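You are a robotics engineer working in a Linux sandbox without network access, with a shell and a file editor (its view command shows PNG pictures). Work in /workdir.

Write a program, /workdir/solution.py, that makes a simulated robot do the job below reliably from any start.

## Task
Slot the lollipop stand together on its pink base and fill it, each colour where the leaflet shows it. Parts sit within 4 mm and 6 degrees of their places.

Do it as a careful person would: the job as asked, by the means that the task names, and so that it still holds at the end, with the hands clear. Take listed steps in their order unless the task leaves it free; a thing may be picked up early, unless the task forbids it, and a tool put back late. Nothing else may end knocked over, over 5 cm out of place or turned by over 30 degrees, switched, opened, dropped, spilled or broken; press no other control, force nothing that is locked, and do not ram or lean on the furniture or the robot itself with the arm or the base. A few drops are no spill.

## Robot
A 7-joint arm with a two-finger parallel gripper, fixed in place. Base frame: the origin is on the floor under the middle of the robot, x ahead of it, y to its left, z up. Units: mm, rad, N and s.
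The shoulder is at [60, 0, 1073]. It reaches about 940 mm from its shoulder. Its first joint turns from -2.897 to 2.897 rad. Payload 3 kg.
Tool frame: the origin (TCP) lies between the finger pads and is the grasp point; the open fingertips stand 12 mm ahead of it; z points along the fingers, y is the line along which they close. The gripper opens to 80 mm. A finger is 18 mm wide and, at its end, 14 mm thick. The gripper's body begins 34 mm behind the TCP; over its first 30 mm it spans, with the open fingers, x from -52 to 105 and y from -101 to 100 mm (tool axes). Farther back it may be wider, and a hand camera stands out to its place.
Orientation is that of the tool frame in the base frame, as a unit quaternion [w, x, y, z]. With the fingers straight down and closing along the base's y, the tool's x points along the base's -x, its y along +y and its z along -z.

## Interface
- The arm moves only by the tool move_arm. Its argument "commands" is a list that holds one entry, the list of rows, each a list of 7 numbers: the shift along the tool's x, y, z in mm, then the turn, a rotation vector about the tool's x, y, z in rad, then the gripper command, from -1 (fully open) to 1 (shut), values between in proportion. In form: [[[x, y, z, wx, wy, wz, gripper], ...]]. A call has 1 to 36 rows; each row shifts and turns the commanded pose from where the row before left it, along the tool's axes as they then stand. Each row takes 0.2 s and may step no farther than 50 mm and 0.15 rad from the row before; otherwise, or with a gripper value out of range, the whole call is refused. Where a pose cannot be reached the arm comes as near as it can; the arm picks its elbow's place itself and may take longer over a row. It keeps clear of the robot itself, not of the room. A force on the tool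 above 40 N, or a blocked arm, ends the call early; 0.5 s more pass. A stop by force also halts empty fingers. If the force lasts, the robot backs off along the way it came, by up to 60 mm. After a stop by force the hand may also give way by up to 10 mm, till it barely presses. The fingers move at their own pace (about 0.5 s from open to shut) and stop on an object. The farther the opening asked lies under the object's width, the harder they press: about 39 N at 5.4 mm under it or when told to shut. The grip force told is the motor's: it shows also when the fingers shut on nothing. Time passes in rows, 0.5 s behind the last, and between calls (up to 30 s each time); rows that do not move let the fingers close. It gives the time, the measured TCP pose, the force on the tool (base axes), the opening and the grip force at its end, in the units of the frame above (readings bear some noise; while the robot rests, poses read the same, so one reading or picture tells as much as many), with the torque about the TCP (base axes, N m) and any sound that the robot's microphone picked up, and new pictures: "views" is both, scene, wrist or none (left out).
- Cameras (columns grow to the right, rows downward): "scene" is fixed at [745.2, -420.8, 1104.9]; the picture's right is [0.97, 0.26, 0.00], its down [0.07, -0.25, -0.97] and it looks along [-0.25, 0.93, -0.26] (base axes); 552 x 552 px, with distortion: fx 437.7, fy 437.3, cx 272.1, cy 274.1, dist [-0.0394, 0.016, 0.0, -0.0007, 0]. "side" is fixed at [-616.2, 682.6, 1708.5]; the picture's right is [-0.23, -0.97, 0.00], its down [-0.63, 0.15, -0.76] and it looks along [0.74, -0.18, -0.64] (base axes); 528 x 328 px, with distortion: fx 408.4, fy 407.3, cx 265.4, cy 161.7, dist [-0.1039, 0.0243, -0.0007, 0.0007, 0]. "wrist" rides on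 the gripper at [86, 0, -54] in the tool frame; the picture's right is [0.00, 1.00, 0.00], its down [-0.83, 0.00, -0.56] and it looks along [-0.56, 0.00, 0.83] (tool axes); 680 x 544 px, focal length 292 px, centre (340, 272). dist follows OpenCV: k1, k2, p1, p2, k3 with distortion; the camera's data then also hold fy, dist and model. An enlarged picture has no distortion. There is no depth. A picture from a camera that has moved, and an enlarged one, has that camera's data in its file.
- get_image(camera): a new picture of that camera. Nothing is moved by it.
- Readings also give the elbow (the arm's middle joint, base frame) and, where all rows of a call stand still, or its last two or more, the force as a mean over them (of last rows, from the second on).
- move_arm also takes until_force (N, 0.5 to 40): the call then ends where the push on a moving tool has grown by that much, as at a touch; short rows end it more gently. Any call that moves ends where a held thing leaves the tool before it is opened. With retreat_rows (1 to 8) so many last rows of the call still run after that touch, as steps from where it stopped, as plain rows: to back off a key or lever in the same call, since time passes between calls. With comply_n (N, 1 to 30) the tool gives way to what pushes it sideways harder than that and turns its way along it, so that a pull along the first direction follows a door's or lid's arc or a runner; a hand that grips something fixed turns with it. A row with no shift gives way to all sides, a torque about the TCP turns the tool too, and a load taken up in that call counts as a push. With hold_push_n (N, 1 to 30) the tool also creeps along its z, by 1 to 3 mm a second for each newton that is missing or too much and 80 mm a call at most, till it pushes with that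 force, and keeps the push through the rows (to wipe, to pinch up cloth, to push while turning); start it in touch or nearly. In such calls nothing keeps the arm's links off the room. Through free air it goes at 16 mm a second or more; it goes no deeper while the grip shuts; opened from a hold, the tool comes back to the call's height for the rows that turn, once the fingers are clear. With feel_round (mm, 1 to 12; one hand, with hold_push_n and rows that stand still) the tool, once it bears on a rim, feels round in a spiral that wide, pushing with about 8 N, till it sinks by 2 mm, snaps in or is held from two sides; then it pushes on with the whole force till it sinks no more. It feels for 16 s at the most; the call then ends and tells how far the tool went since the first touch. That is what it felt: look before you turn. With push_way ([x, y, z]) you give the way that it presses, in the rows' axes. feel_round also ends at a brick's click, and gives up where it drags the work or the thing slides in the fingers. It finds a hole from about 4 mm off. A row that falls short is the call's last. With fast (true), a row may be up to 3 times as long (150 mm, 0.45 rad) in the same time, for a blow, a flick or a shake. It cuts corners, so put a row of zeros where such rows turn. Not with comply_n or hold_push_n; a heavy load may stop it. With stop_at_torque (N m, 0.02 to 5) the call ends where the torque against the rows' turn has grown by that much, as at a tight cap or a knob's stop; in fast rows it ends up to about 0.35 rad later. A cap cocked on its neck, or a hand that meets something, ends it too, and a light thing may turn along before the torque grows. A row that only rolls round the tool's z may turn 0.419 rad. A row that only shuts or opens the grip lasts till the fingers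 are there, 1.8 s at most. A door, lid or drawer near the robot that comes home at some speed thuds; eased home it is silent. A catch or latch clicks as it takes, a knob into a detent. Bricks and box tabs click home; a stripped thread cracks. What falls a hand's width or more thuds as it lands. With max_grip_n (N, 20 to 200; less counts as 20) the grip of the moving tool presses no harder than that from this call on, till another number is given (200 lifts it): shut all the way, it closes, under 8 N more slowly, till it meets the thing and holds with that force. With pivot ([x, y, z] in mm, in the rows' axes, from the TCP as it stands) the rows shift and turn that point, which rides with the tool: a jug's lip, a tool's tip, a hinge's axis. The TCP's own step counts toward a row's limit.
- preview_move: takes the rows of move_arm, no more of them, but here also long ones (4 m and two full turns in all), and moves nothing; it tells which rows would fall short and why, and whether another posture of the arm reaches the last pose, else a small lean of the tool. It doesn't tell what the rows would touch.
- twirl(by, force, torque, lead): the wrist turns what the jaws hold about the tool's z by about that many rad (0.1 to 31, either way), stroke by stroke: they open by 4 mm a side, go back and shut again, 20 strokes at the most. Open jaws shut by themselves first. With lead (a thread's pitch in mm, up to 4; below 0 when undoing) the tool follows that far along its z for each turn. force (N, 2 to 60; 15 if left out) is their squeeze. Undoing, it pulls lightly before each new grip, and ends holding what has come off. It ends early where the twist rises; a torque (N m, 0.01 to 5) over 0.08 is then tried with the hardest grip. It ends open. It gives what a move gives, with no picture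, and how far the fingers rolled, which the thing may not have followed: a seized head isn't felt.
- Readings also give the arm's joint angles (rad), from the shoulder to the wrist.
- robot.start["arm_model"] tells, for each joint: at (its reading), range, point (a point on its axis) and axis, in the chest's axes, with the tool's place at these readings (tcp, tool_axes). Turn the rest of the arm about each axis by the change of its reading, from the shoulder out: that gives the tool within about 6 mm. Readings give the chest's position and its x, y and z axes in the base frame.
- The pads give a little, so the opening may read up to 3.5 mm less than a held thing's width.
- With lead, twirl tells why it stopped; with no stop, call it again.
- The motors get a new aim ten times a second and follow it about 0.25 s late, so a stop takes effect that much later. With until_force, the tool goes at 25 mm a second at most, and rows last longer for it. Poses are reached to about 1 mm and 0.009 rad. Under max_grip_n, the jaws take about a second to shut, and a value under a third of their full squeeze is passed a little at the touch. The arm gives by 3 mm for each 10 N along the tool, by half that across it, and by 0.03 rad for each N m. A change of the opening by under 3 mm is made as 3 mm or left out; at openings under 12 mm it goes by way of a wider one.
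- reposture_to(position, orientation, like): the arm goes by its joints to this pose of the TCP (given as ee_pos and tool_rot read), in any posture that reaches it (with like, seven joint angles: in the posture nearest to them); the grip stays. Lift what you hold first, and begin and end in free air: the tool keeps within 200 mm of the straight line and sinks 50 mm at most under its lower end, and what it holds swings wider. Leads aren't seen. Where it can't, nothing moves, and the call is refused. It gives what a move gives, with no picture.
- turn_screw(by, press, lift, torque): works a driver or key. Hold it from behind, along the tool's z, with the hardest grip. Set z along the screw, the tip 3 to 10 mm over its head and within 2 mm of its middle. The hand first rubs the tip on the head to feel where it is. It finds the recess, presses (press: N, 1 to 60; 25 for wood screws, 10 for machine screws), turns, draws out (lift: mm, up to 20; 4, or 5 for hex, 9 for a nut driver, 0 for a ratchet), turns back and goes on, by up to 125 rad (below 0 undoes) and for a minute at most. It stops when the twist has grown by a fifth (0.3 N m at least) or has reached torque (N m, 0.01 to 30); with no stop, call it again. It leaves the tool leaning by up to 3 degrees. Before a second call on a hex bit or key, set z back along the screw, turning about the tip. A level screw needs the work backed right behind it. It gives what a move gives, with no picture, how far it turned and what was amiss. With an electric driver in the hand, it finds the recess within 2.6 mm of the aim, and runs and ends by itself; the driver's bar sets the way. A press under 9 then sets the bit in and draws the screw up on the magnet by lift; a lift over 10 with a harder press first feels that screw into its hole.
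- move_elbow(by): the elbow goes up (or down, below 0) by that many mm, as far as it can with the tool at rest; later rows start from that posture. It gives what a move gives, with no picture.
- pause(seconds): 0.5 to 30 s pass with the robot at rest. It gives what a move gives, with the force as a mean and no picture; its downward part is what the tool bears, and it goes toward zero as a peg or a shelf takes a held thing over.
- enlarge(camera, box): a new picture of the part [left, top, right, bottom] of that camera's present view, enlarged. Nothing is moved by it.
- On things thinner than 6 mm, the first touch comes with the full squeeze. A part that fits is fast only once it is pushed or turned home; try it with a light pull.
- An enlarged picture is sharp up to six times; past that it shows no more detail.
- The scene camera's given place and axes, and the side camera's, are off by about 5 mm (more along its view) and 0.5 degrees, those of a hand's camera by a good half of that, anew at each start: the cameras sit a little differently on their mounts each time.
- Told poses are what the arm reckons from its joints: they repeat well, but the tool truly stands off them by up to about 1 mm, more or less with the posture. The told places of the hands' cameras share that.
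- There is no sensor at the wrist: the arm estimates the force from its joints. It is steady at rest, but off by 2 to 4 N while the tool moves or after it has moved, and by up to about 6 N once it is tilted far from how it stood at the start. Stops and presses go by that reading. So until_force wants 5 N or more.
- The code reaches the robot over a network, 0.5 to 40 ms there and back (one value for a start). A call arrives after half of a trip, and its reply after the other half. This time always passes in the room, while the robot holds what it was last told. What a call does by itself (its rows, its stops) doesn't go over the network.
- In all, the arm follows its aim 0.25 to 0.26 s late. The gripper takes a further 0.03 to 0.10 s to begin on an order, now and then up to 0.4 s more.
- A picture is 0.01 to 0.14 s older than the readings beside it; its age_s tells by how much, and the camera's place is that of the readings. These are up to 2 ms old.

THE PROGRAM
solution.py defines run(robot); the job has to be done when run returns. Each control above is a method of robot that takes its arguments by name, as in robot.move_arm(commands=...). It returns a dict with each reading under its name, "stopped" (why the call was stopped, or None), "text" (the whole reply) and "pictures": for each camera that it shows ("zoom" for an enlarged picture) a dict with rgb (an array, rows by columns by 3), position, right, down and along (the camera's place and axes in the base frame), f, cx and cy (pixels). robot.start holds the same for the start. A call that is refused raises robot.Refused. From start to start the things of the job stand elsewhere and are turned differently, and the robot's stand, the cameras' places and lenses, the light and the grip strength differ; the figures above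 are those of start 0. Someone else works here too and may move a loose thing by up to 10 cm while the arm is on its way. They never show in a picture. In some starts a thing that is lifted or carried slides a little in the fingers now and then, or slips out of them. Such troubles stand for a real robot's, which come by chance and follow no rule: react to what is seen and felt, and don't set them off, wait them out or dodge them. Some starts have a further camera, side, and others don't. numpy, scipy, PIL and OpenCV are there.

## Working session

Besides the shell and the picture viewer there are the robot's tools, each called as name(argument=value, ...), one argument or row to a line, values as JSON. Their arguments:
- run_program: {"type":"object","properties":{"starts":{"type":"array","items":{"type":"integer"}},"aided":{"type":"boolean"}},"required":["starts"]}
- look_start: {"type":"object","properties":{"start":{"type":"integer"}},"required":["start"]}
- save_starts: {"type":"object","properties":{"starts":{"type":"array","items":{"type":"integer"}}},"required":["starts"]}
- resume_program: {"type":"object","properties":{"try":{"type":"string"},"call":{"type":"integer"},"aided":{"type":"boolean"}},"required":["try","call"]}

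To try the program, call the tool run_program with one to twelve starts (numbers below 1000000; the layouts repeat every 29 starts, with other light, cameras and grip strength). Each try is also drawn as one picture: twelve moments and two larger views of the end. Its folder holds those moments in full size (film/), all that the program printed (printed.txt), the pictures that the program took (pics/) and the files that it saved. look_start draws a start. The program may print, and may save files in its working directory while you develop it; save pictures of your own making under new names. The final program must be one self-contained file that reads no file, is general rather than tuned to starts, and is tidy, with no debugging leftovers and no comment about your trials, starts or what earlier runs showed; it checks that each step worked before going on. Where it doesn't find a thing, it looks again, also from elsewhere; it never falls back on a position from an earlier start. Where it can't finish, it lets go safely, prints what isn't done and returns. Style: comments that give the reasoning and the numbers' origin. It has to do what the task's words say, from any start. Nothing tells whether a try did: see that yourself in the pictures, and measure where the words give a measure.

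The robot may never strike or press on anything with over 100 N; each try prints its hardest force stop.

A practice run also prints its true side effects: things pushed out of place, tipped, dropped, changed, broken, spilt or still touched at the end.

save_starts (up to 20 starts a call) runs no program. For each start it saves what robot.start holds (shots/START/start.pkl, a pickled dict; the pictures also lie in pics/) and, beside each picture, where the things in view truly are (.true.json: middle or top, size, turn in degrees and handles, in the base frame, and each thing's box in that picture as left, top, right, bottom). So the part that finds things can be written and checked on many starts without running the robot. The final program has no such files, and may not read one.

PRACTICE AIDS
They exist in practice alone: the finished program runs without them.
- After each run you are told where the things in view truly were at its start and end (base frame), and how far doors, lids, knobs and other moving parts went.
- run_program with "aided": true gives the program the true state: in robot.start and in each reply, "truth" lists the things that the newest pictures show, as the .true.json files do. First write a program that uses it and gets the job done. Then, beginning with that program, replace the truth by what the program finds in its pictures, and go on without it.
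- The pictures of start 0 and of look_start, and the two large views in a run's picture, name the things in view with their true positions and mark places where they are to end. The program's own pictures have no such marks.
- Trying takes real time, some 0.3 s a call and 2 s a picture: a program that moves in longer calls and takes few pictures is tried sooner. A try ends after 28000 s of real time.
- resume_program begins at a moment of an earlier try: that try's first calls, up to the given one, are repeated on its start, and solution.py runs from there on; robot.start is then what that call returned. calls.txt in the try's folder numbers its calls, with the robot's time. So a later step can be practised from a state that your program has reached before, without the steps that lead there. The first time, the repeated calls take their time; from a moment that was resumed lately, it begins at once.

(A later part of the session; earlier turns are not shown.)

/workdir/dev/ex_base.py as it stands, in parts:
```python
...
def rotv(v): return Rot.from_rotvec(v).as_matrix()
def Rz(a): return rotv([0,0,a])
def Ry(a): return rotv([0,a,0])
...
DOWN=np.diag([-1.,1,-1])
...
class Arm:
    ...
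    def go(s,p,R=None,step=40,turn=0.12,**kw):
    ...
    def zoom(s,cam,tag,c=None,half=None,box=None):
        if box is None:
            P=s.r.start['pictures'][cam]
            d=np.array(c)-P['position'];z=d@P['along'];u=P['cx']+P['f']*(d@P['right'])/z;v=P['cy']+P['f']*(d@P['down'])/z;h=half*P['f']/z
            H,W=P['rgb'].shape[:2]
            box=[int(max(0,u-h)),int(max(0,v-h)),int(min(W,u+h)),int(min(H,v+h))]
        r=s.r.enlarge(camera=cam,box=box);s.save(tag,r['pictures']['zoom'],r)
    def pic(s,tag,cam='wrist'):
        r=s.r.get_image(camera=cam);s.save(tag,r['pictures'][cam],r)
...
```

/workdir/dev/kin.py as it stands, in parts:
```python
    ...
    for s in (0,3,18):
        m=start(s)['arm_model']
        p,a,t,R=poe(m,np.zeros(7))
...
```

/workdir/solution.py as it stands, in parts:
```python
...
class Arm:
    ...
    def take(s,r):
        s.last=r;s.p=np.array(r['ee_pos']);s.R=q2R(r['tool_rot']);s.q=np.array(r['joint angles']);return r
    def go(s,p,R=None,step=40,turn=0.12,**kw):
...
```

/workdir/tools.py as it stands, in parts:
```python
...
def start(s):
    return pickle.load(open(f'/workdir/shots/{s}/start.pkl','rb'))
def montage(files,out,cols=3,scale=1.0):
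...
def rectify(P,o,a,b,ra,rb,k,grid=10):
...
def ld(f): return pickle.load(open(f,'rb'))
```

View /workdir/v/m.png

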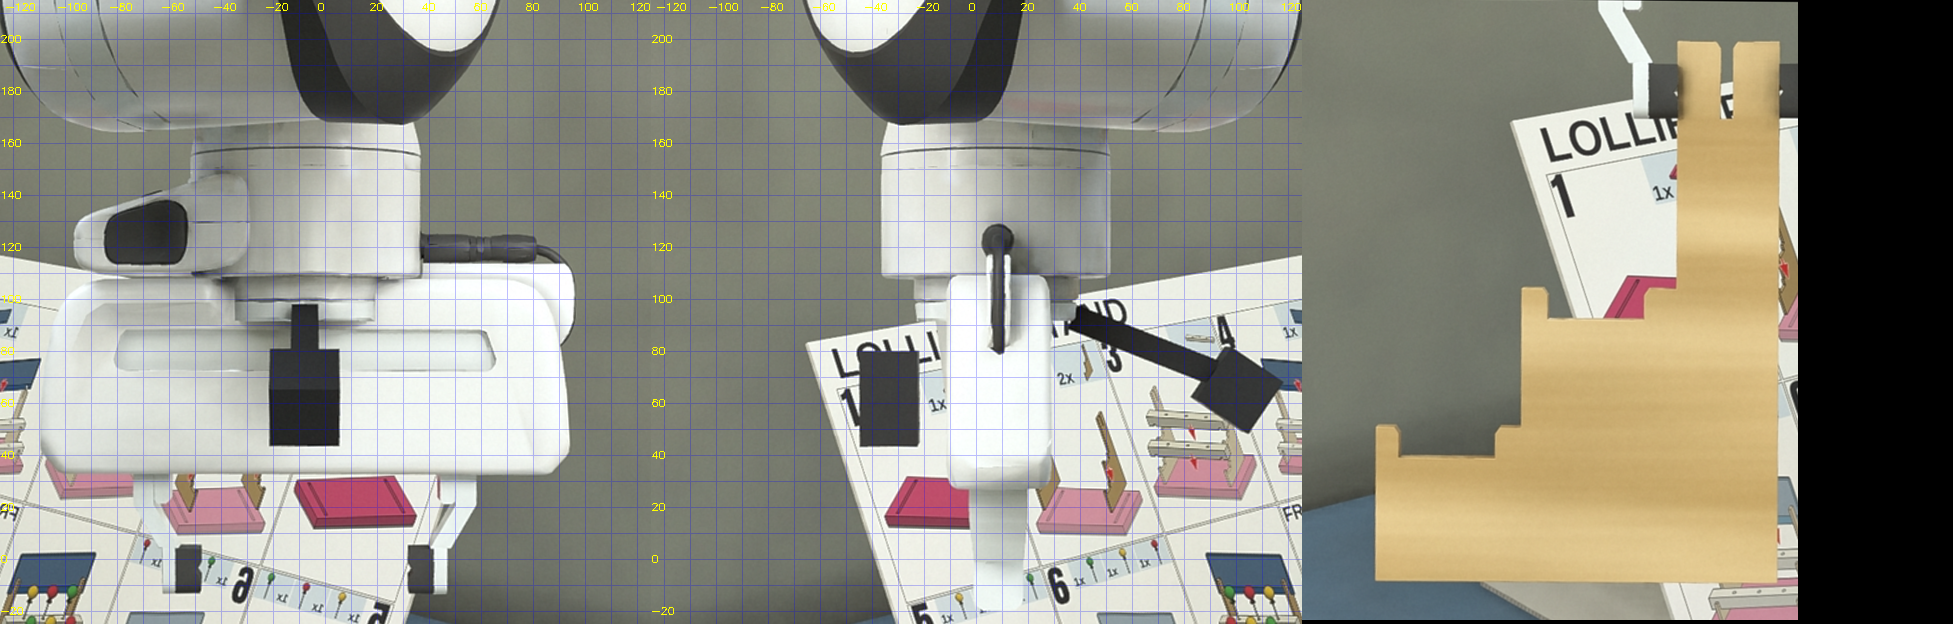

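```bash
cd /workdir && python3 - < dev/calib0.py
```

```text
[ 86.321   0.538 -54.392] [-0.561  0.     0.828] [-0.  1. -0.]
[ 86.526   0.021 -54.601] [-0.562 -0.001  0.827] [0.001 1.    0.002]
[ 86.049   0.119 -54.597] [-0.563  0.     0.826] [-0.001  1.    -0.001]
[ 86.193   0.281 -54.641] [-0.561 -0.001  0.828] [-0.001  1.     0.   ]
[ 86.453   0.336 -54.644] [-0.561 -0.001  0.828] [0.    1.    0.001]
[ 86.038   0.288 -54.732] [-0.562 -0.001  0.827] [-0.002  1.    -0.001]
[ -2.442  -3.244   2.043  -0.     -0.002   0.003 552.53  371.893 764.852  -0.864  92.      4.     66.      0.    118.     78.   ] 0.16864128611694978 907
[ -2.55   -2.661   1.833   0.001  -0.002   0.003 552.505 371.834 765.039  -0.863  92.      4.     66.      0.    118.     78.   ] 0.13429596451727022 916
[ -2.922  -2.665   1.971   0.002  -0.001   0.003 552.488 371.718 764.793  -0.863  91.949   3.346  65.538   0.    118.     78.   ] 0.1403888313367024 1701
[ -2.902  -2.579   1.878   0.002  -0.001   0.003 552.477 371.712 764.849  -0.863  91.964   3.361  65.517   0.    118.     78.   ] 0.12537697658312866 1709
[ -2.882  -2.504   1.838   0.002  -0.001   0.003 552.485 371.717 764.895  -0.863  91.967   3.355  65.522   0.    118.     78.003] 0.12776171939551806 1710
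[ -2.909  -2.539   1.882   0.002  -0.001   0.003 552.486 371.726 764.853  -0.863  91.965   3.359  65.513   0.    118.     78.005] 0.1280971697853308 1709
[0.084 0.097 0.083 0.    0.    0.    0.015 0.016 0.082 0.    0.017 0.012 0.042 0.018]
```

View /workdir/v/m.png

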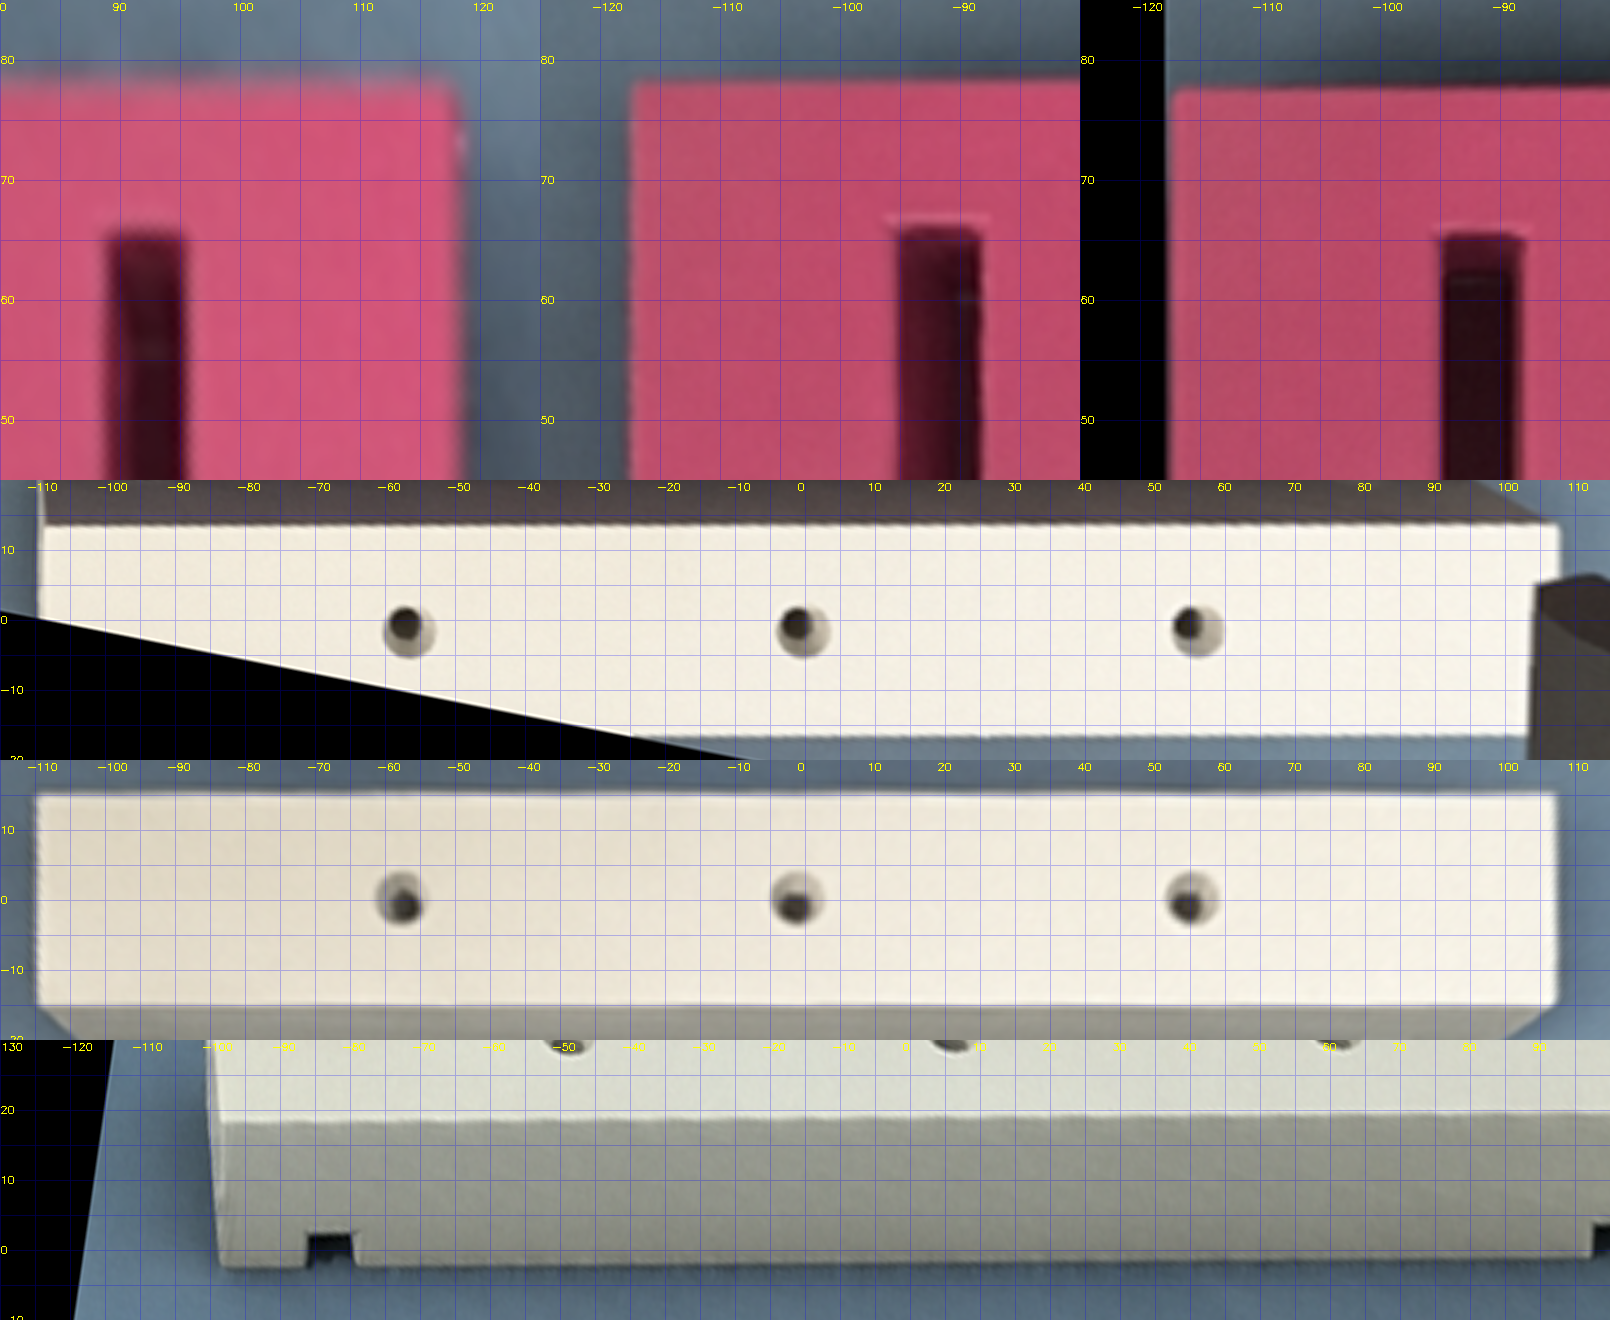

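```bash
cd /workdir && cat dev/ex_base.py - > solution.py <<'EOF'
import io,contextlib
def run(robot):
    A=Arm(robot)
    def q(*a,**k):
        with contextlib.redirect_stdout(io.StringIO()): r=A.go(*a,**k)
        if r['stopped']: print('STOP',r['stopped'])
    def g(w):
        A.g=1-w/40;q(A.cp)
        if w==0: print('grip',A.last['opening'],A.last['grip_force'])
    cam=robot.start['pictures']['scene']['position']
    show=np.array([330,400,1120.])
    v=show-cam;az=np.arctan2(v[1],v[0]);el=np.arctan2(-v[2]+40,np.hypot(v[0],v[1]))
    V=Rz(az)@Ry(el)
    Z=np.array([0,0,1.])
    y=np.radians(-29);u=Rz(y)[:,0]
    yb=-0.863;ub=Rz(yb)[:,0];vb=Rz(yb)[:,1];B=np.array([552.5,371.7,0])
    def put(p,R,tag,h=25):
        q(p*[1,1,0]+Z*A.cp[2],R);q(p+Z*h)
        c=A.cp+(p+Z*h-A.p);A.go(c);A.pic('hover_'+tag)
        A.go(c-Z*(h+4),step=2,until_force=10);A.pic('in_'+tag)
    for post,yy,sg in ((np.array([314,567,909.])+u*48.5,y+np.pi/2,1),(np.array([406,566,909.])-u*48.5,y+np.pi/2,-1)):
        R=Rz(yy)@DOWN
        q(post+Z*150,R);g(55);q(post+Z*40);q(post,step=10);g(0);q(post+Z*200,step=20)
        put(B+Z*909+ub*92*sg+vb*48.5,Rz(yb+(np.pi if sg>0 else 0))@DOWN,f'side{sg}')
        g(45);q(A.cp+Z*150,step=20)
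    for c,yy,sv,h in (([457.6,268.4,756],-48,6,80),([191,486,756],-60,-42,35)):
        c=np.array(c);R=Rz(np.radians(yy))@DOWN
        q(c+Z*250,R);g(60);q(c+Z*50);q(c,step=10);g(0);q(c+Z*200,step=20)
        put(B+Z*(746+h+16)+vb*sv,Rz(yb)@DOWN,f'rail{h}',22)
        g(38);q(A.cp+Z*200,step=20)
    c=np.array([328,509,830.]);R=Rz(y)@DOWN
    q(c+Z*200,R);g(30);q(c+Z*40);q(c,step=10);g(0);q(c+Z*200,step=20);A.pic('held_card')
    q(show,V@Rz(-np.pi/2)@DOWN);A.zoom('scene','card0',show-Z*35,125)
    q(show,V@DOWN);q(show,V@Rz(np.pi/2)@DOWN);A.zoom('scene','card1',show-Z*35,125);q(show,V@DOWN)
    put(B+Z*(896+84-15)+vb*48.3,Rz(yb)@DOWN,'card',45)
    g(20);q(A.cp+Z*80,step=20)
    a=np.radians(105);s=np.array([np.cos(a),np.sin(a),0]);c=np.array([561,117,753.5])-31*s
    R=Rz(a)@Ry(-np.radians(33))@DOWN
    q(c+Z*250,R);g(50);q(c-R[:,2]*50);A.pic('pre_pop');q(c-R[:,2]*3,step=10);A.pic('at_pop');g(0);q(A.cp+Z*100,step=20);A.pic('held_pop')
    A.zoom('wrist','held_popz',box=[240,300,440,460])
    A.zoom('scene','stand',B+Z*860,170)
EOF
```

```text
(no output)
```

run_program(
  starts=[5],
  aided=true,
)

```text
start 5: the program ran to its end; ended at 129 s after 88 calls; force stops 0; side effects: lolly green is still touched; picture: runs/007_start5/film.png
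truly, at the start (base frame, mm): stand base middle [553.0, 372.0, 752.0], turned -49.0 degrees; stepped side middle [314.0, 567.0, 833.0], turned -29.0 degrees; stepped side middle [406.0, 566.0, 833.0], turned 151.0 degrees; drilled rail middle [191.0, 486.0, 751.0], turned -60.0 degrees; drilled rail middle [458.0, 268.0, 751.0], turned -48.0 degrees; header card middle [328.0, 509.0, 792.0], turned -29.0 degrees; red lollipop middle [728.0, 258.0, 748.0], turned 53.0 degrees; yellow lollipop middle [782.0, 267.0, 748.0], turned 84.0 degrees; green lollipop middle [323.0, 323.0, 748.0], turned -130.0 degrees; green lollipop middle [561.0, 117.0, 748.0], turned 15.0 degrees; red lollipop middle [912.0, 51.0, 748.0], turned 161.0 degrees; yellow lollipop middle [728.0, -21.0, 748.0], turned 0.0 degrees; drilled block middle [714.0, 149.0, 754.0], turned -45.0 degrees
truly, at the end (base frame, mm): stand base middle [553.0, 372.0, 752.0], turned -49.0 degrees; stepped side middle [613.0, 301.0, 837.0], turned 41.0 degrees; stepped side middle [489.0, 446.0, 837.0], turned 41.0 degrees; drilled rail middle [519.0, 346.0, 799.0], turned -49.0 degrees; drilled rail middle [530.0, 414.0, 823.0], turned -45.0 degrees; header card middle [588.0, 405.0, 946.0], turned -50.0 degrees; red lollipop middle [728.0, 258.0, 748.0], turned 53.0 degrees; yellow lollipop middle [782.0, 267.0, 748.0], turned 84.0 degrees; green lollipop middle [323.0, 323.0, 748.0], turned -130.0 degrees; green lollipop middle [562.0, 118.0, 849.0], turned 17.0 degrees; red lollipop middle [912.0, 51.0, 748.0], turned 161.0 degrees; yellow lollipop middle [728.0, -21.0, 748.0], turned 0.0 degrees; drilled block middle [714.0, 149.0, 754.0], turned -45.0 degrees; leaflet middle [864.0, 393.0, 873.0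], turned -42.0 degrees
grip 32.7 28.1
go [649.13  333.563 933.3  ] err [ 0.17  -0.563  0.1  ] [-0.003 -0.003 -0.002] F [-0.4, -2.2, -0.4] 32.7 28.0 None None
go [649.13  333.563 904.3  ] err [ 0.27  -0.063  9.1  ] [-0.005 -0.002 -0.002] F [-0.5, -2.6, 2.4] 32.7 28.1 stopped in row 15: the force on the tool changed by as much as was asked; the commanded pose now lies on the row's line, as far along as the tool got None
grip 32.7 28.5
go [529.471 473.168 933.5  ] err [-0.171 -0.268  0.5  ] [0.004 0.    0.007] F [0.0, -1.2, -0.3] 32.7 28.1 None None
go [529.471 473.168 904.5  ] err [0.729 0.132 9.6  ] [ 0.007  0.001 -0.002] F [-0.6, -1.8, 0.8] 32.7 27.7 stopped in row 15: the force on the tool changed by as much as was asked; the commanded pose now lies on the row's line, as far along as the tool got None
grip 29.7 27.7
go [557.818 375.802 865.   ] err [-0.718 -0.502 -1.3  ] [-0.003  0.003 -0.002] F [0.2, 0.2, -1.6] 29.7 27.8 None None
go [557.818 375.802 839.   ] err [-0.318 -0.102  1.2  ] [0.006 0.008 0.003] F [-1.7, 0.2, 4.8] 29.7 27.9 None None
grip 29.7 28.6
go [520.977 345.286 820.2  ] err [-1.177 -0.986 -0.3  ] [-0.002  0.001  0.003] F [-0.7, -1.6, -1.2] 29.7 28.0 None None
go [520.977 345.286 794.2  ] err [-0.477 -0.786  8.7  ] [-0.009 -0.005  0.003] F [-1.5, -1.5, 2.1] 29.7 27.6 stopped in row 11: the force on the tool changed by as much as was asked; the commanded pose now lies on the row's line, as far along as the tool got None
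grip 2.7 27.7
go [ 587.496  404.306 1010.8  ] err [ 1.804 -1.206 -0.4  ] [ 0.006  0.004 -0.004] F [-0.1, -1.2, -1.7] 2.7 27.4 None None
go [587.496 404.306 961.8  ] err [ 1.504 -0.706 23.9  ] [ 0.007  0.006 -0.004] F [-1.3, -1.1, 1.0] 2.7 28.1 stopped in row 16: the force on the tool changed by as much as was asked; the commanded pose now lies on the row's line, as far along as the tool got None
grip 25.5 29.0
```

```bash
cd /workdir && d=$(ls -d runs/* | tail -1); rm v/m.png; python3 -c "
from tools import *
montage(['$d/'+x+'.png' for x in 'hover_rail80 hover_rail35 card0 card1 hover_card stand pre_pop held_pop held_popz'.split()],'v/m.png',3,0.8)
"
```

```text
(no output)
```

View /workdir/v/m.png

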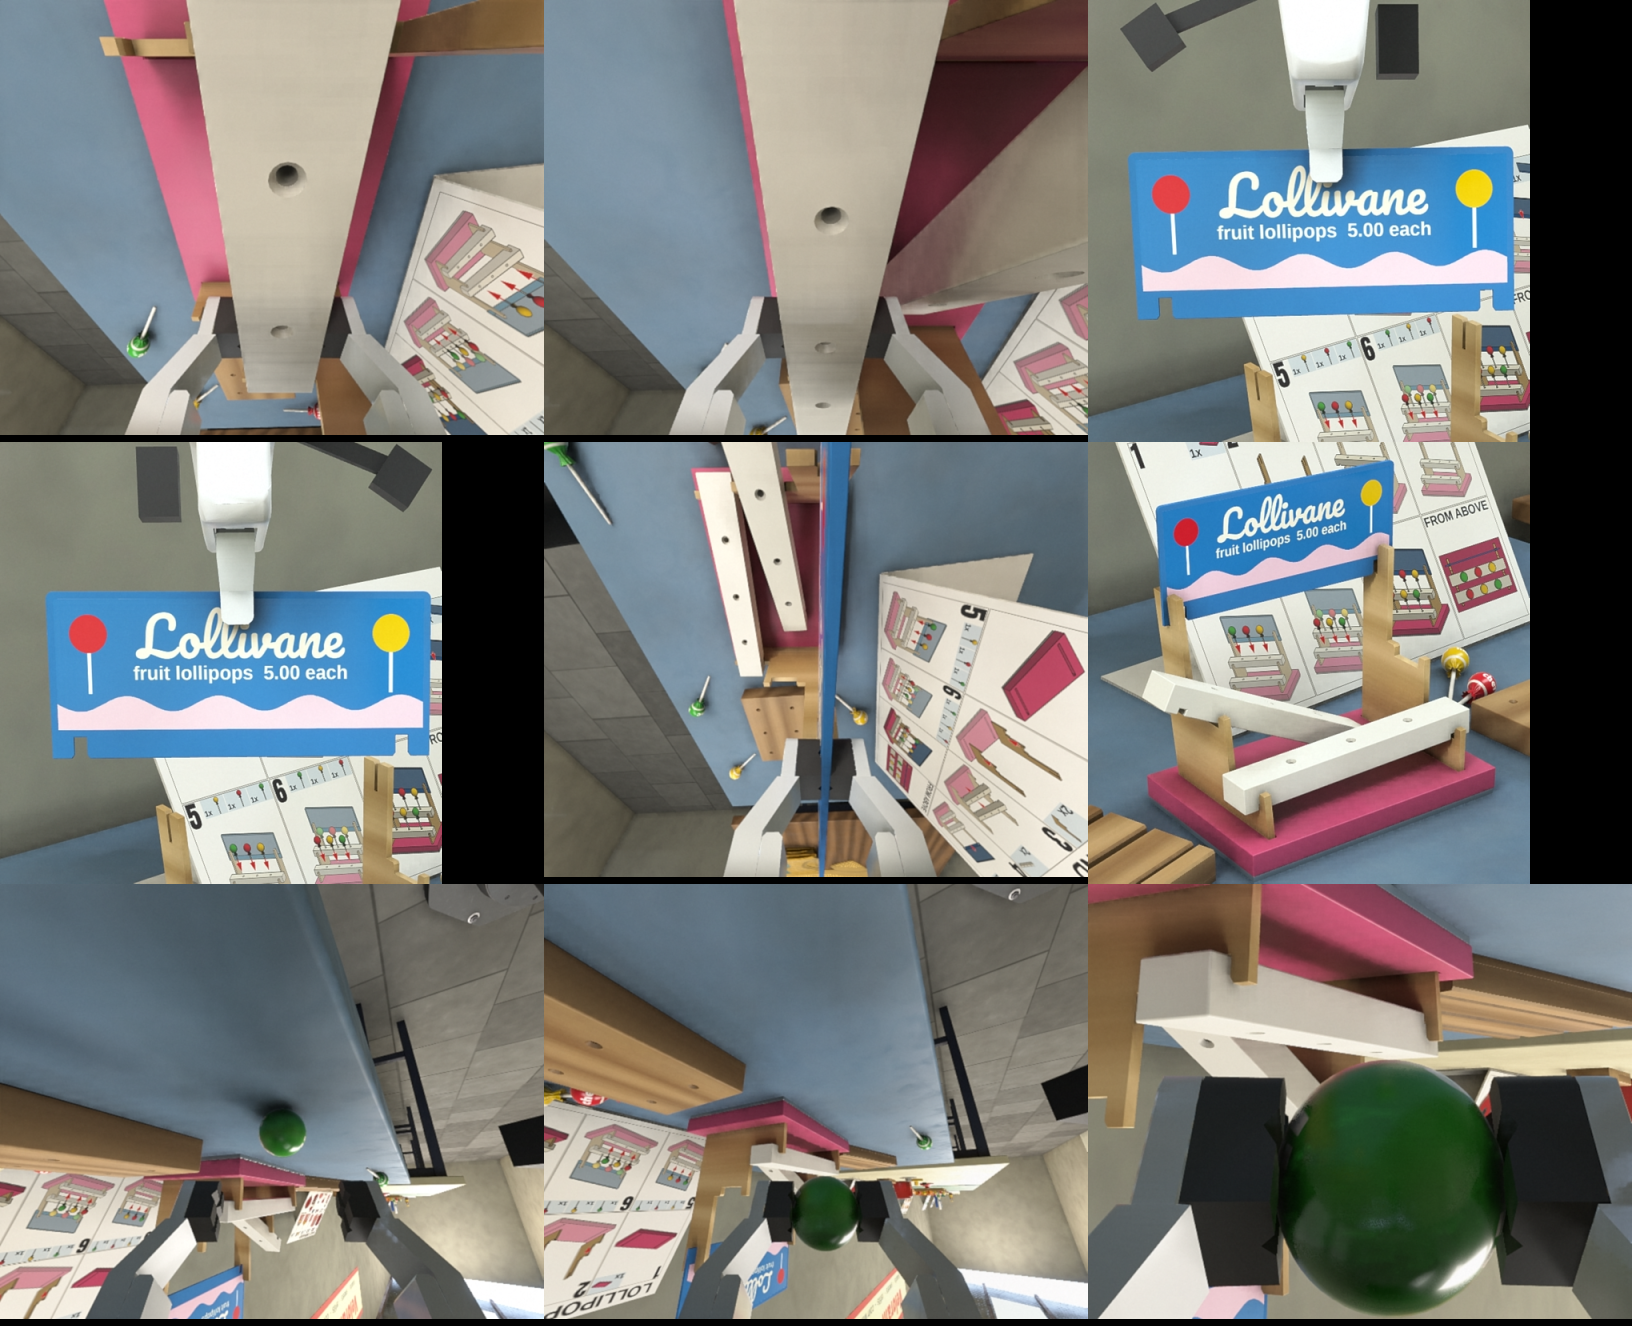

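```bash
cd /workdir && python3 - <<'EOF'
from tools import *
exec(open('dev/ex_base.py').read())
x=np.load('dev/cal5.npy')
def corr(P,x):
    C=np.stack([P['right'],P['down'],P['along']],1);C2=C@rotv(x[3:6])
    return dict(P,position=P['position']+C@x[:3],right=C2[:,0],down=C2[:,1],along=C2[:,2])
d='runs/007_start5/'
P=ld(d+'card1.pkl');R=P['tR'];a=rectify(P,P['tp'],R[:,0],-R[:,2],(-110,130),(-95,-60),6,5)
P=json.load(open(f'runs/005_start5/pics/036_zoom.json'));P={k:np.array(v) for k,v in P.items()};P['rgb']=cv2.imread(f'runs/005_start5/pics/036_zoom.png')[...,::-1]
Rr=Rz(np.radians(105))@Ry(np.radians(8.6))
b=rectify(corr(P,x),np.array([561,117,749.2]),Rr[:,0],Rr[:,1],(-60,60),(-17,17),12,5)
f=cv2.imread(d+'film.png');print(f.shape)
f=f[f.shape[0]*55//100:]
cv2.imwrite('v/m.png',np.vstack([a,b,cv2.resize(f,(1440,f.shape[0]*1440//f.shape[1]))]))
for n in 'hover_side-1 in_side-1 hover_rail80 in_rail80 hover_rail35 in_rail35'.split():
    P=ld(d+n+'.pkl');print(n,P['tp'],[(t['centre'],t['yaw'],t['tilt']) for t in P['truth'] if 'rail' in t['name']])
EOF
```

```text
(1000, 1280, 3)
hover_side-1 [529.3 472.9 934. ] [([191.0, 486.0, 751.0], -60.0, 0), ([458.0, 268.0, 751.0], -48.0, 0)]
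in_side-1 [530.2 473.3 914.1] [([191.0, 486.0, 751.0], -60.0, 0), ([458.0, 268.0, 751.0], -48.0, 0)]
hover_rail80 [557.1 375.3 863.7] [([191.0, 486.0, 751.0], -60.0, 0), ([513.0, 426.0, 859.0], -49.0, 0)]
in_rail80 [557.5 375.7 840.2] [([191.0, 486.0, 751.0], -60.0, 0), ([514.0, 427.0, 843.0], -49.0, 7)]
hover_rail35 [519.8 344.3 819.9] [([519.0, 346.0, 815.0], -49.0, 0), ([521.0, 418.0, 826.0], -49.0, 29)]
in_rail35 [520.5 344.5 802.9] [([520.0, 345.0, 799.0], -49.0, 1), ([524.0, 415.0, 825.0], -49.0, 29)]
```

View /workdir/v/m.png

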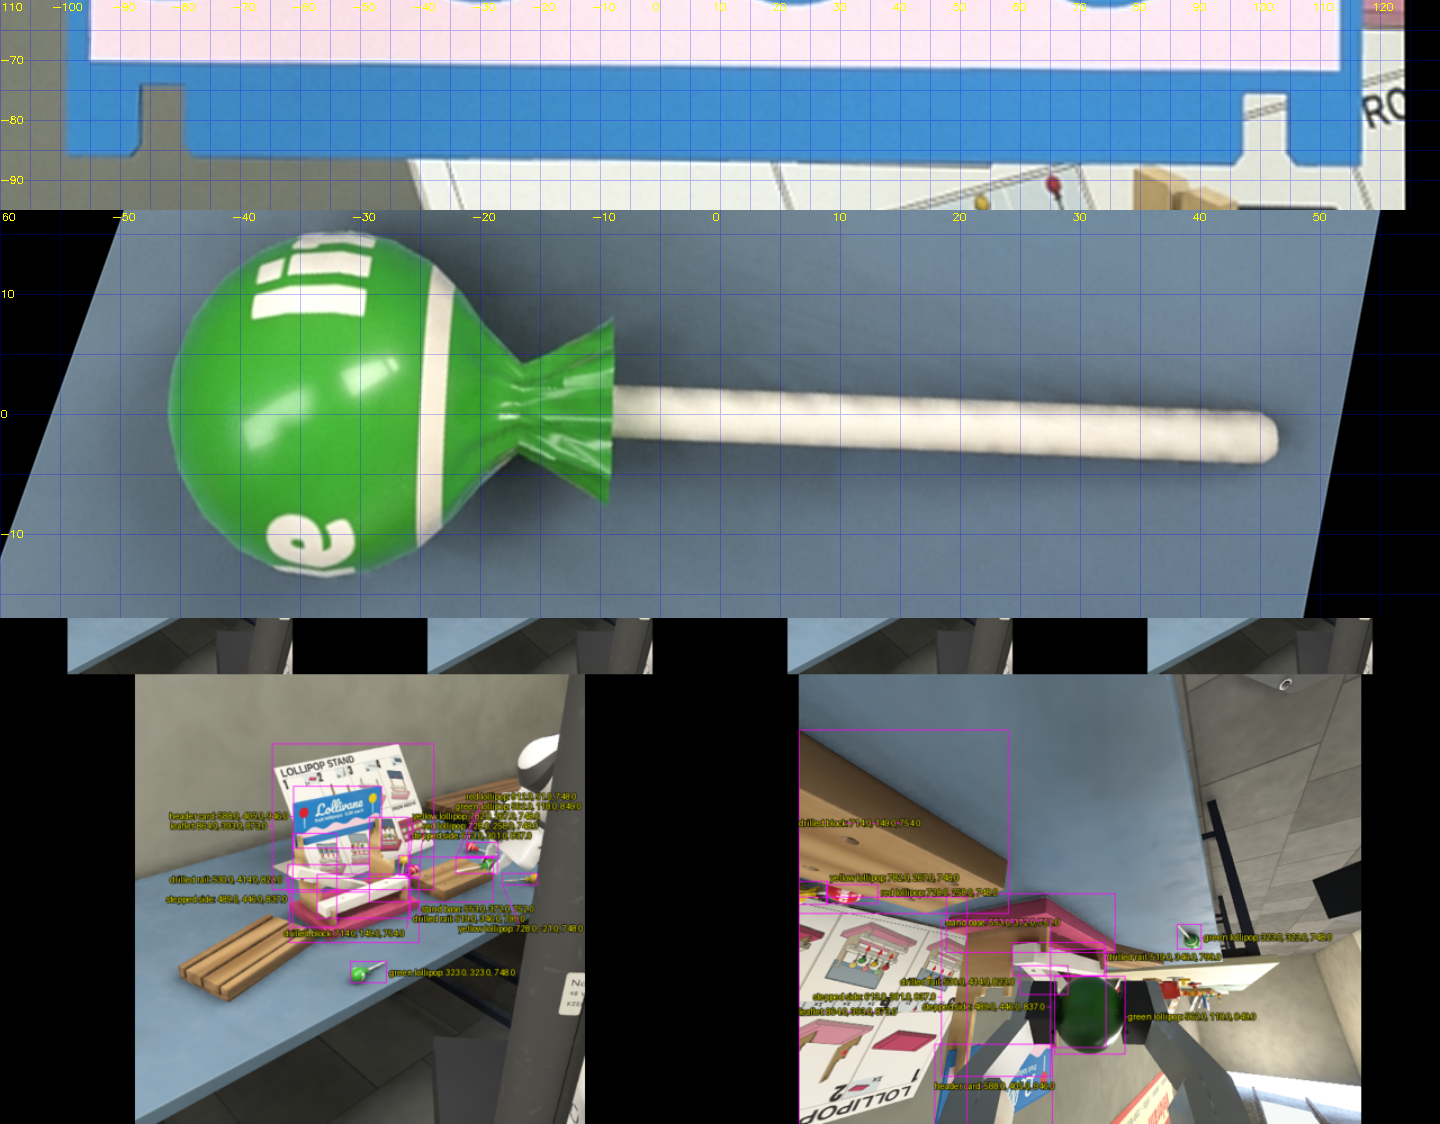

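```bash
mkdir -p /workdir/src && cd /workdir && cat > src/a_geometry.py <<'EOF'
"""Slots the lollipop stand together on its pink base and fills it as the leaflet shows.

The hand camera surveys the table and is calibrated on the base. Every part is then found by fitting its edges to
the pictures, taken with a grip that suits both where it lies and where it goes, measured again in the hand against
the stand, lowered by touch and checked. The order is the leaflet's: sides, rails, card, back row, front row.

Units are mm and rad. A pose is a 4 x 4 matrix, in the base frame unless its name says otherwise.
"""
import itertools

import cv2
import numpy as np
from numpy.linalg import inv, norm
from scipy.spatial.transform import Rotation

X, Y, Z = np.eye(3)
DEG = np.pi / 180


class Stuck(Exception):
    """The job cannot be taken further."""


class Retry(Exception):
    """This attempt at a step failed; look again and make another."""


# ---------------------------------------------------------------------------------------------------------------------
# Geometry
# ---------------------------------------------------------------------------------------------------------------------

def shift(*vector):
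    pose = np.eye(4)
    pose[:3, 3] = np.ravel(vector)
    return pose


def turn(rotation_vector):
    pose = np.eye(4)
    pose[:3, :3] = cv2.Rodrigues(np.array(rotation_vector, float))[0]
    return pose


def turn_of(pose):
    return Rotation.from_matrix(pose[..., :3, :3]).as_rotvec()


def carry(pose, points):
    return np.asarray(points, float) @ pose[:3, :3].T + pose[:3, 3]


def unit(vectors):
    return vectors / np.maximum(norm(vectors, axis=-1, keepdims=True), 1e-9)


def heading(vector):
    return np.arctan2(vector[1], vector[0])


def level(angle):
    return np.array([np.cos(angle), np.sin(angle), 0.0])


def swing(a, b):
    """The least turn that takes direction a to direction b."""
    axis = np.cross(a, b)
    return turn(unit(axis) * np.arctan2(norm(axis), a @ b))


def apart(a, b):
    """Distance and angle between two poses."""
    return norm(a[:3, 3] - b[:3, 3]), norm(turn_of(inv(a) @ b))


def box(x0, x1, y0, y1, z0, z1):
    """A box is the pose of its middle and its half sizes."""
    low, high = np.array([x0, y0, z0], float), np.array([x1, y1, z1], float)
    return shift((low + high) / 2), np.abs(high - low) / 2


def moved(pose, boxes):
    return [(pose @ middle, half) for middle, half in boxes]


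def balls_in(boxes, radius):
    """Rows of x, y, z, radius that fill the boxes, so densely that no panel or stick passes between them."""
    balls = []
    for middle, half in boxes:
        r = min(radius, half.min())
        axes = [np.linspace(r - h, h - r, int(np.ceil(2 * (h - r) / (1.5 * radius))) + 1) for h in half]
        centres = carry(middle, list(itertools.product(*axes)))
        balls.append(np.c_[centres, np.full(len(centres), r)])
    return np.vstack(balls)


def room_round(centres, radii, boxes):
    """Least gap between any ball and any box, for each set of balls in centres (sets, balls, 3)."""
    room = np.full(len(centres), 200.0)
    centres = centres.astype(np.float32)
    flat = centres.reshape(-1, 3)
    low, high = flat.min(0) - radii.max() - 60, flat.max(0) + radii.max() + 60
    for middle, half in boxes:
        extent = np.abs(middle[:3, :3]) @ half
        if np.any(middle[:3, 3] + extent < low) or np.any(middle[:3, 3] - extent > high):
            continue
        into = inv(middle).astype(np.float32)
        beyond = np.maximum(np.abs(into[:3, :3] @ flat.T + into[:3, 3:]) - half.astype(np.float32)[:, None], 0)
        gaps = np.sqrt((beyond * beyond).sum(0)).reshape(centres.shape[:2]) - radii
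        room = np.minimum(room, gaps.min(1))
    return room


def hidden(points, eye, boxes, grow=0.0):
    """Which of the points lie in or behind one of the boxes, as seen from the eye."""
    blocked = np.zeros(len(points), bool)
    for middle, half in boxes:
        into = inv(middle)
        start = carry(into, points).T
        ray = carry(into, eye)[:, None] - start + 1e-9
        a, b = (-(half + grow)[:, None] - start) / ray, ((half + grow)[:, None] - start) / ray
        enter, leave = np.minimum(a, b).max(0), np.maximum(a, b).min(0)
        blocked |= (enter < leave) & (leave > 0) & (enter < 1)
    return blocked


EOF
cat > src/b_kinematics.py <<'EOF'
# ---------------------------------------------------------------------------------------------------------------------
# The arm's build
# ---------------------------------------------------------------------------------------------------------------------

DOWN = turn(np.pi * Y)  # fingers down, camera towards the base frame's -x

# The hand in the tool frame, from its data sheet and from enlarged pictures of it.
PALM = box(-19, 19, -102, 104, -127, -34)
BACK_BOX = box(-52, -30, -16, 16, -80, -43)
HAND_BALLS = np.vstack([
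    balls_in([PALM], 13), balls_in([BACK_BOX], 6),
    [[92, 0, -65, 21], [70, 0, -77, 9], [55, 0, -84, 9], [40, 0, -91, 9]],  # camera and stalk
    [[0, 0, -130, 48], [0, 0, -170, 50], [0, 0, -215, 56], [0, -68, -128, 25]]])  # flange and wrist
PAD_MIDDLE = 3.0  # the pads reach from 6 mm behind the TCP to 12 mm ahead of it


def finger_boxes(opening):
    inner = opening / 2
    return [b for s in (1, -1) for b in (box(-9, 9, s * inner, s * (inner + 14), -6, 12),
                                         box(-10, 10, s * (inner + 9), s * (inner + 20), -14, -6),
                                         box(-11, 11, s * (inner + 12), s * (inner + 26), -36, -14))]


def hand_balls(opening):
    fingers = finger_boxes(opening)
    return np.vstack([HAND_BALLS, balls_in(fingers[0::3], 3.5), balls_in(fingers[1::3] + fingers[2::3], 6)])


def about(axis, angles):
    """Rotation matrices about the y (1) or z (2) axis."""
    i, j = (axis + 1) % 3, (axis + 2) % 3
    matrices = np.zeros(np.shape(angles) + (3, 3))
    matrices[..., axis, axis] = 1
    matrices[..., i, i] = matrices[..., j, j] = np.cos(angles)
    matrices[..., j, i] = np.sin(angles)
    matrices[..., i, j] = -np.sin(angles)
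    return matrices


class Kinematics:
    """The chain of arm_model with all joints turned to zero: they then turn about z and y in alternation."""
    AXES = (2, 1, 2, 1, 2, 1, 2)
    UPPER_ARM, FOREARM, WRIST = np.array([82.5, 0, 316]), np.array([-82.5, 0, 384]), np.array([-88.0, 0, 207])
    STRAIGHT_ELBOW = np.arctan2(82.5, 316) + np.arctan2(82.5, 384)

    def __init__(self, start):
        self.shoulder = np.add(start["chest position"], start["arm_model"]["point"][0])
        self.low, self.high = np.array(start["arm_model"]["range"], float).T
        self.low[3] = self.STRAIGHT_ELBOW + 0.1  # a straight arm can no longer correct outwards

    def forward(self, postures):
        """Tool poses, and a point on and the direction of each joint's axis, for rows of joint angles."""
        postures = np.atleast_2d(postures)
        links = {2: self.UPPER_ARM, 3: self.FOREARM, 5: self.WRIST}
        frame, point = np.eye(3), np.tile(self.shoulder, (len(postures), 1))
        points, axes = [], []
        for joint, axis in enumerate(self.AXES):
            frame = frame @ about(axis, postures[:, joint])
            points.append(point)
            axes.append(frame[:, :, axis])
            if joint in links:
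                point = point + frame @ links[joint]
        tools = np.tile(np.eye(4), (len(postures), 1, 1))
        tools[:, :3, :3], tools[:, :3, 3] = frame, point
        return tools, np.stack(points, 1), np.stack(axes, 1)

    def slack(self, postures):
        return np.minimum(postures - self.low, self.high - postures).min(-1)

    def postures(self, tool):
        """All postures that reach a tool pose, in closed form for each of many angles of the last joint."""
        q7 = np.arange(self.low[6], self.high[6], 0.04)
        frame6 = tool[:3, :3] @ about(2, -q7)
        wrist = tool[:3, 3] - frame6 @ self.WRIST - self.shoulder
        upper, fore = norm(self.UPPER_ARM), norm(self.FOREARM)
        bend = ((wrist ** 2).sum(1) - upper ** 2 - fore ** 2) / (2 * upper * fore)
        q4 = self.STRAIGHT_ELBOW + np.arccos(np.clip(bend, -1, 1))
        # The line from shoulder to wrist is known in the forearm's frame and in the hand's: joints 5 and 6 join them.
        line4 = about(1, -q4) @ self.UPPER_ARM + self.FOREARM
        line6 = np.einsum("nji,nj->ni", frame6, wrist)
        share = line4[:, 2] / np.maximum(np.hypot(line6[:, 0], line6[:, 2]), 1e-9)
        keep = np.repeat(np.flatnonzero((np.abs(bend) < 1) & (np.abs(share) < 1)), 2)
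        q7, q4, frame6, line4, line6, share = (a[keep] for a in (q7, q4, frame6, line4, line6, share))
        q6 = np.arccos(share) * (-1.0) ** np.arange(len(keep)) - np.arctan2(line6[:, 0], line6[:, 2])
        line5 = np.einsum("nij,nj->ni", about(1, q6), line6)
        q5 = heading(line4.T) - heading(line5.T)
        frame3 = frame6 @ about(1, -q6) @ about(2, -q5) @ about(1, -q4)
        q1, q2 = heading(frame3[:, :, 2].T), np.arccos(np.clip(frame3[:, 2, 2], -1, 1))
        q3 = np.arctan2(frame3[:, 2, 1], -frame3[:, 2, 0])
        postures = np.vstack([np.c_[q1, q2, q3, q4, q5, q6, q7], np.c_[q1 + np.pi, -q2, q3 + np.pi, q4, q5, q6, q7]])
        postures = (postures - self.low) % (2 * np.pi) + self.low
        return postures[self.slack(postures) > 0.08]

    def jacobians(self, postures):
        """Tool poses, and how they follow the joints; shifts are in units of 300 mm, to weigh about like turns."""
        tools, points, axes = self.forward(postures)
        shifts = np.cross(axes, tools[:, None, :3, 3] - points) / 300
        return tools, np.concatenate([shifts, axes], 2).transpose(0, 2, 1)

    def follow(self, posture, goal):
        """The posture in which a straight move to the goal ends, or None if it runs into a joint's limit."""
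        for _ in range(60):
            (tool,), (jacobian,) = self.jacobians(posture)
            error = np.r_[(goal[:3, 3] - tool[:3, 3]) / 300, turn_of(goal @ inv(tool))]
            if norm(error) < 2e-4:
                return posture
            error *= min(1, 0.08 / norm(error))
            posture = posture + jacobian.T @ np.linalg.solve(jacobian @ jacobian.T + 1e-3 * np.eye(6), error)
            if self.slack(posture) < 0.02:
                break
        return None

    def strain(self, postures):
        """A cost that grows near joint limits, near singular postures and as the elbow sinks or swings back."""
        near_limit = np.maximum(0, 1 - np.minimum(postures - self.low, self.high - postures) / 0.4)
        agility = np.linalg.svd(self.jacobians(postures)[1], compute_uv=False)[:, -1]
        elbow_height = self.forward(postures)[1][:, 3, 2] - self.shoulder[2]
        return (3 * (near_limit ** 2).sum(1) + 6 * np.maximum(0, 1 - agility / 0.2) ** 2
                + (330 - elbow_height) / 300 + 0.25 * postures[:, 2] ** 2)

    def arm_balls(self, postures):
        """Tool poses, and balls round elbow, forearm and wrist, whose motor stands out along joint 6."""
        tools, points, axes = self.forward(postures)
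        elbow, wrist = points[:, 3], points[:, 4]
        centres = [elbow, wrist, wrist + 70 * axes[:, 5], wrist - 70 * axes[:, 5]]
        centres += [wrist - back * axes[:, 4] for back in (90, 180, 270, 360)]
        return tools, np.stack(centres, 1), np.array([105, 62, 60, 60, 85, 75, 70, 70.0])


EOF
cat src/a_geometry.py src/b_kinematics.py - > solution.py <<'EOF'
import pickle
def run(robot):
    K=Kinematics(robot.start);q=np.array(robot.start['joint angles']);out=[]
    base=[t for t in robot.start['truth'] if t['name']=='stand base'][0]
    c=np.array(base['centre']);az=heading(c-K.shoulder)
    poses=[shift(K.shoulder+480*level(az+a*DEG)+47*Z)@turn((az+a*DEG)*Z)@turn(0.1*Y)@DOWN for a in (-50,-25,0,25)]
    for a,t in ((-80,.25),(80,.25),(0,.55)):
        R=turn((az+a*DEG)*Z)@turn(t*Y)@DOWN
        poses.append(shift(K.shoulder+560*level(az)-120*level(az+a*DEG)*(a!=0)+10*Z)@R)
    truth={}
    for T in poses:
        Q=K.postures(T);g=Q[np.argmin(K.strain(Q)+.3*norm(Q-q,axis=1))]
        x=Rotation.from_matrix(T[:3,:3]).as_quat()
        r=robot.reposture_to(position=T[:3,3].tolist(),orientation=[x[3],x[0],x[1],x[2]],like=g.tolist());q=np.array(r['joint angles'])
        p=robot.get_image(camera='wrist')
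        if abs(q-g).max()>.03: print(q-g)
        out.append(dict(r,pictures=p['pictures']))
        for t in p['truth']: truth[t['name'],tuple(np.round(np.array(t['centre'])/1))]=t
    pickle.dump(dict(start={k:v for k,v in robot.start.items() if k!='pictures'},views=out,truth=list(truth.values())),open('survey.pkl','wb'))
EOF
df -h /workdir | tail -1
```

```text
/dev/vda        252G  1.6G   80G   2% /
```

run_program(
  starts=[0],
  aided=true,
)

```text
start 0: the program ran to its end; ended at 16 s after 14 calls; force stops 0; side effects: none; picture: runs/008_start0/film.png
truly, at the start (base frame, mm): stand base middle [501.0, 665.0, 752.0], turned -142.0 degrees; stepped side middle [229.0, 790.0, 833.0], turned -31.0 degrees; stepped side middle [320.0, 787.0, 833.0], turned 149.0 degrees; drilled rail middle [182.0, 617.0, 751.0], turned -21.0 degrees; drilled rail middle [372.0, 390.0, 751.0], turned 115.0 degrees; header card middle [240.0, 732.0, 792.0], turned -31.0 degrees; red lollipop middle [503.0, 303.0, 748.0], turned -5.0 degrees; yellow lollipop middle [704.0, 412.0, 748.0], turned -129.0 degrees; green lollipop middle [438.0, 458.0, 748.0], turned -178.0 degrees; green lollipop middle [580.0, 201.0, 748.0], turned -98.0 degrees; red lollipop middle [597.0, 572.0, 748.0], turned 46.0 degrees; yellow lollipop middle [527.0, 427.0, 748.0], turned 100.0 degrees; drilled block middle [608.0, 325.0, 754.0], turned -45.0 degrees
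truly, at the end (base frame, mm): stand base middle [501.0, 665.0, 752.0], turned -142.0 degrees; stepped side middle [229.0, 790.0, 833.0], turned -31.0 degrees; stepped side middle [320.0, 787.0, 833.0], turned 149.0 degrees; drilled rail middle [182.0, 617.0, 751.0], turned -21.0 degrees; drilled rail middle [372.0, 390.0, 751.0], turned 115.0 degrees; header card middle [240.0, 732.0, 792.0], turned -31.0 degrees; red lollipop middle [503.0, 303.0, 748.0], turned -5.0 degrees; yellow lollipop middle [704.0, 412.0, 748.0], turned -129.0 degrees; green lollipop middle [438.0, 458.0, 748.0], turned -178.0 degrees; green lollipop middle [580.0, 201.0, 748.0], turned -98.0 degrees; red lollipop middle [597.0, 572.0, 748.0], turned 46.0 degrees; yellow lollipop middle [527.0, 427.0, 748.0], turned 100.0 degrees; drilled block middle [608.0, 325.0, 754.0], turned -45.0 degrees
[ 0.0710729   0.00384359 -0.06240305 -0.00032913 -0.01518397 -0.00051641
  0.01474   ]
[ 0.20005016 -0.00897188 -0.20366954 -0.00056168  0.01243124  0.00238903
 -0.01026   ]
[-0.10999215 -0.00317713  0.11118984  0.00523977 -0.00124546 -0.00319835
 -0.00026   ]
```

```bash
cd /workdir && sed -i '/if abs(q-g).max()>.03/d' solution.py
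```

```text
(no output)
```

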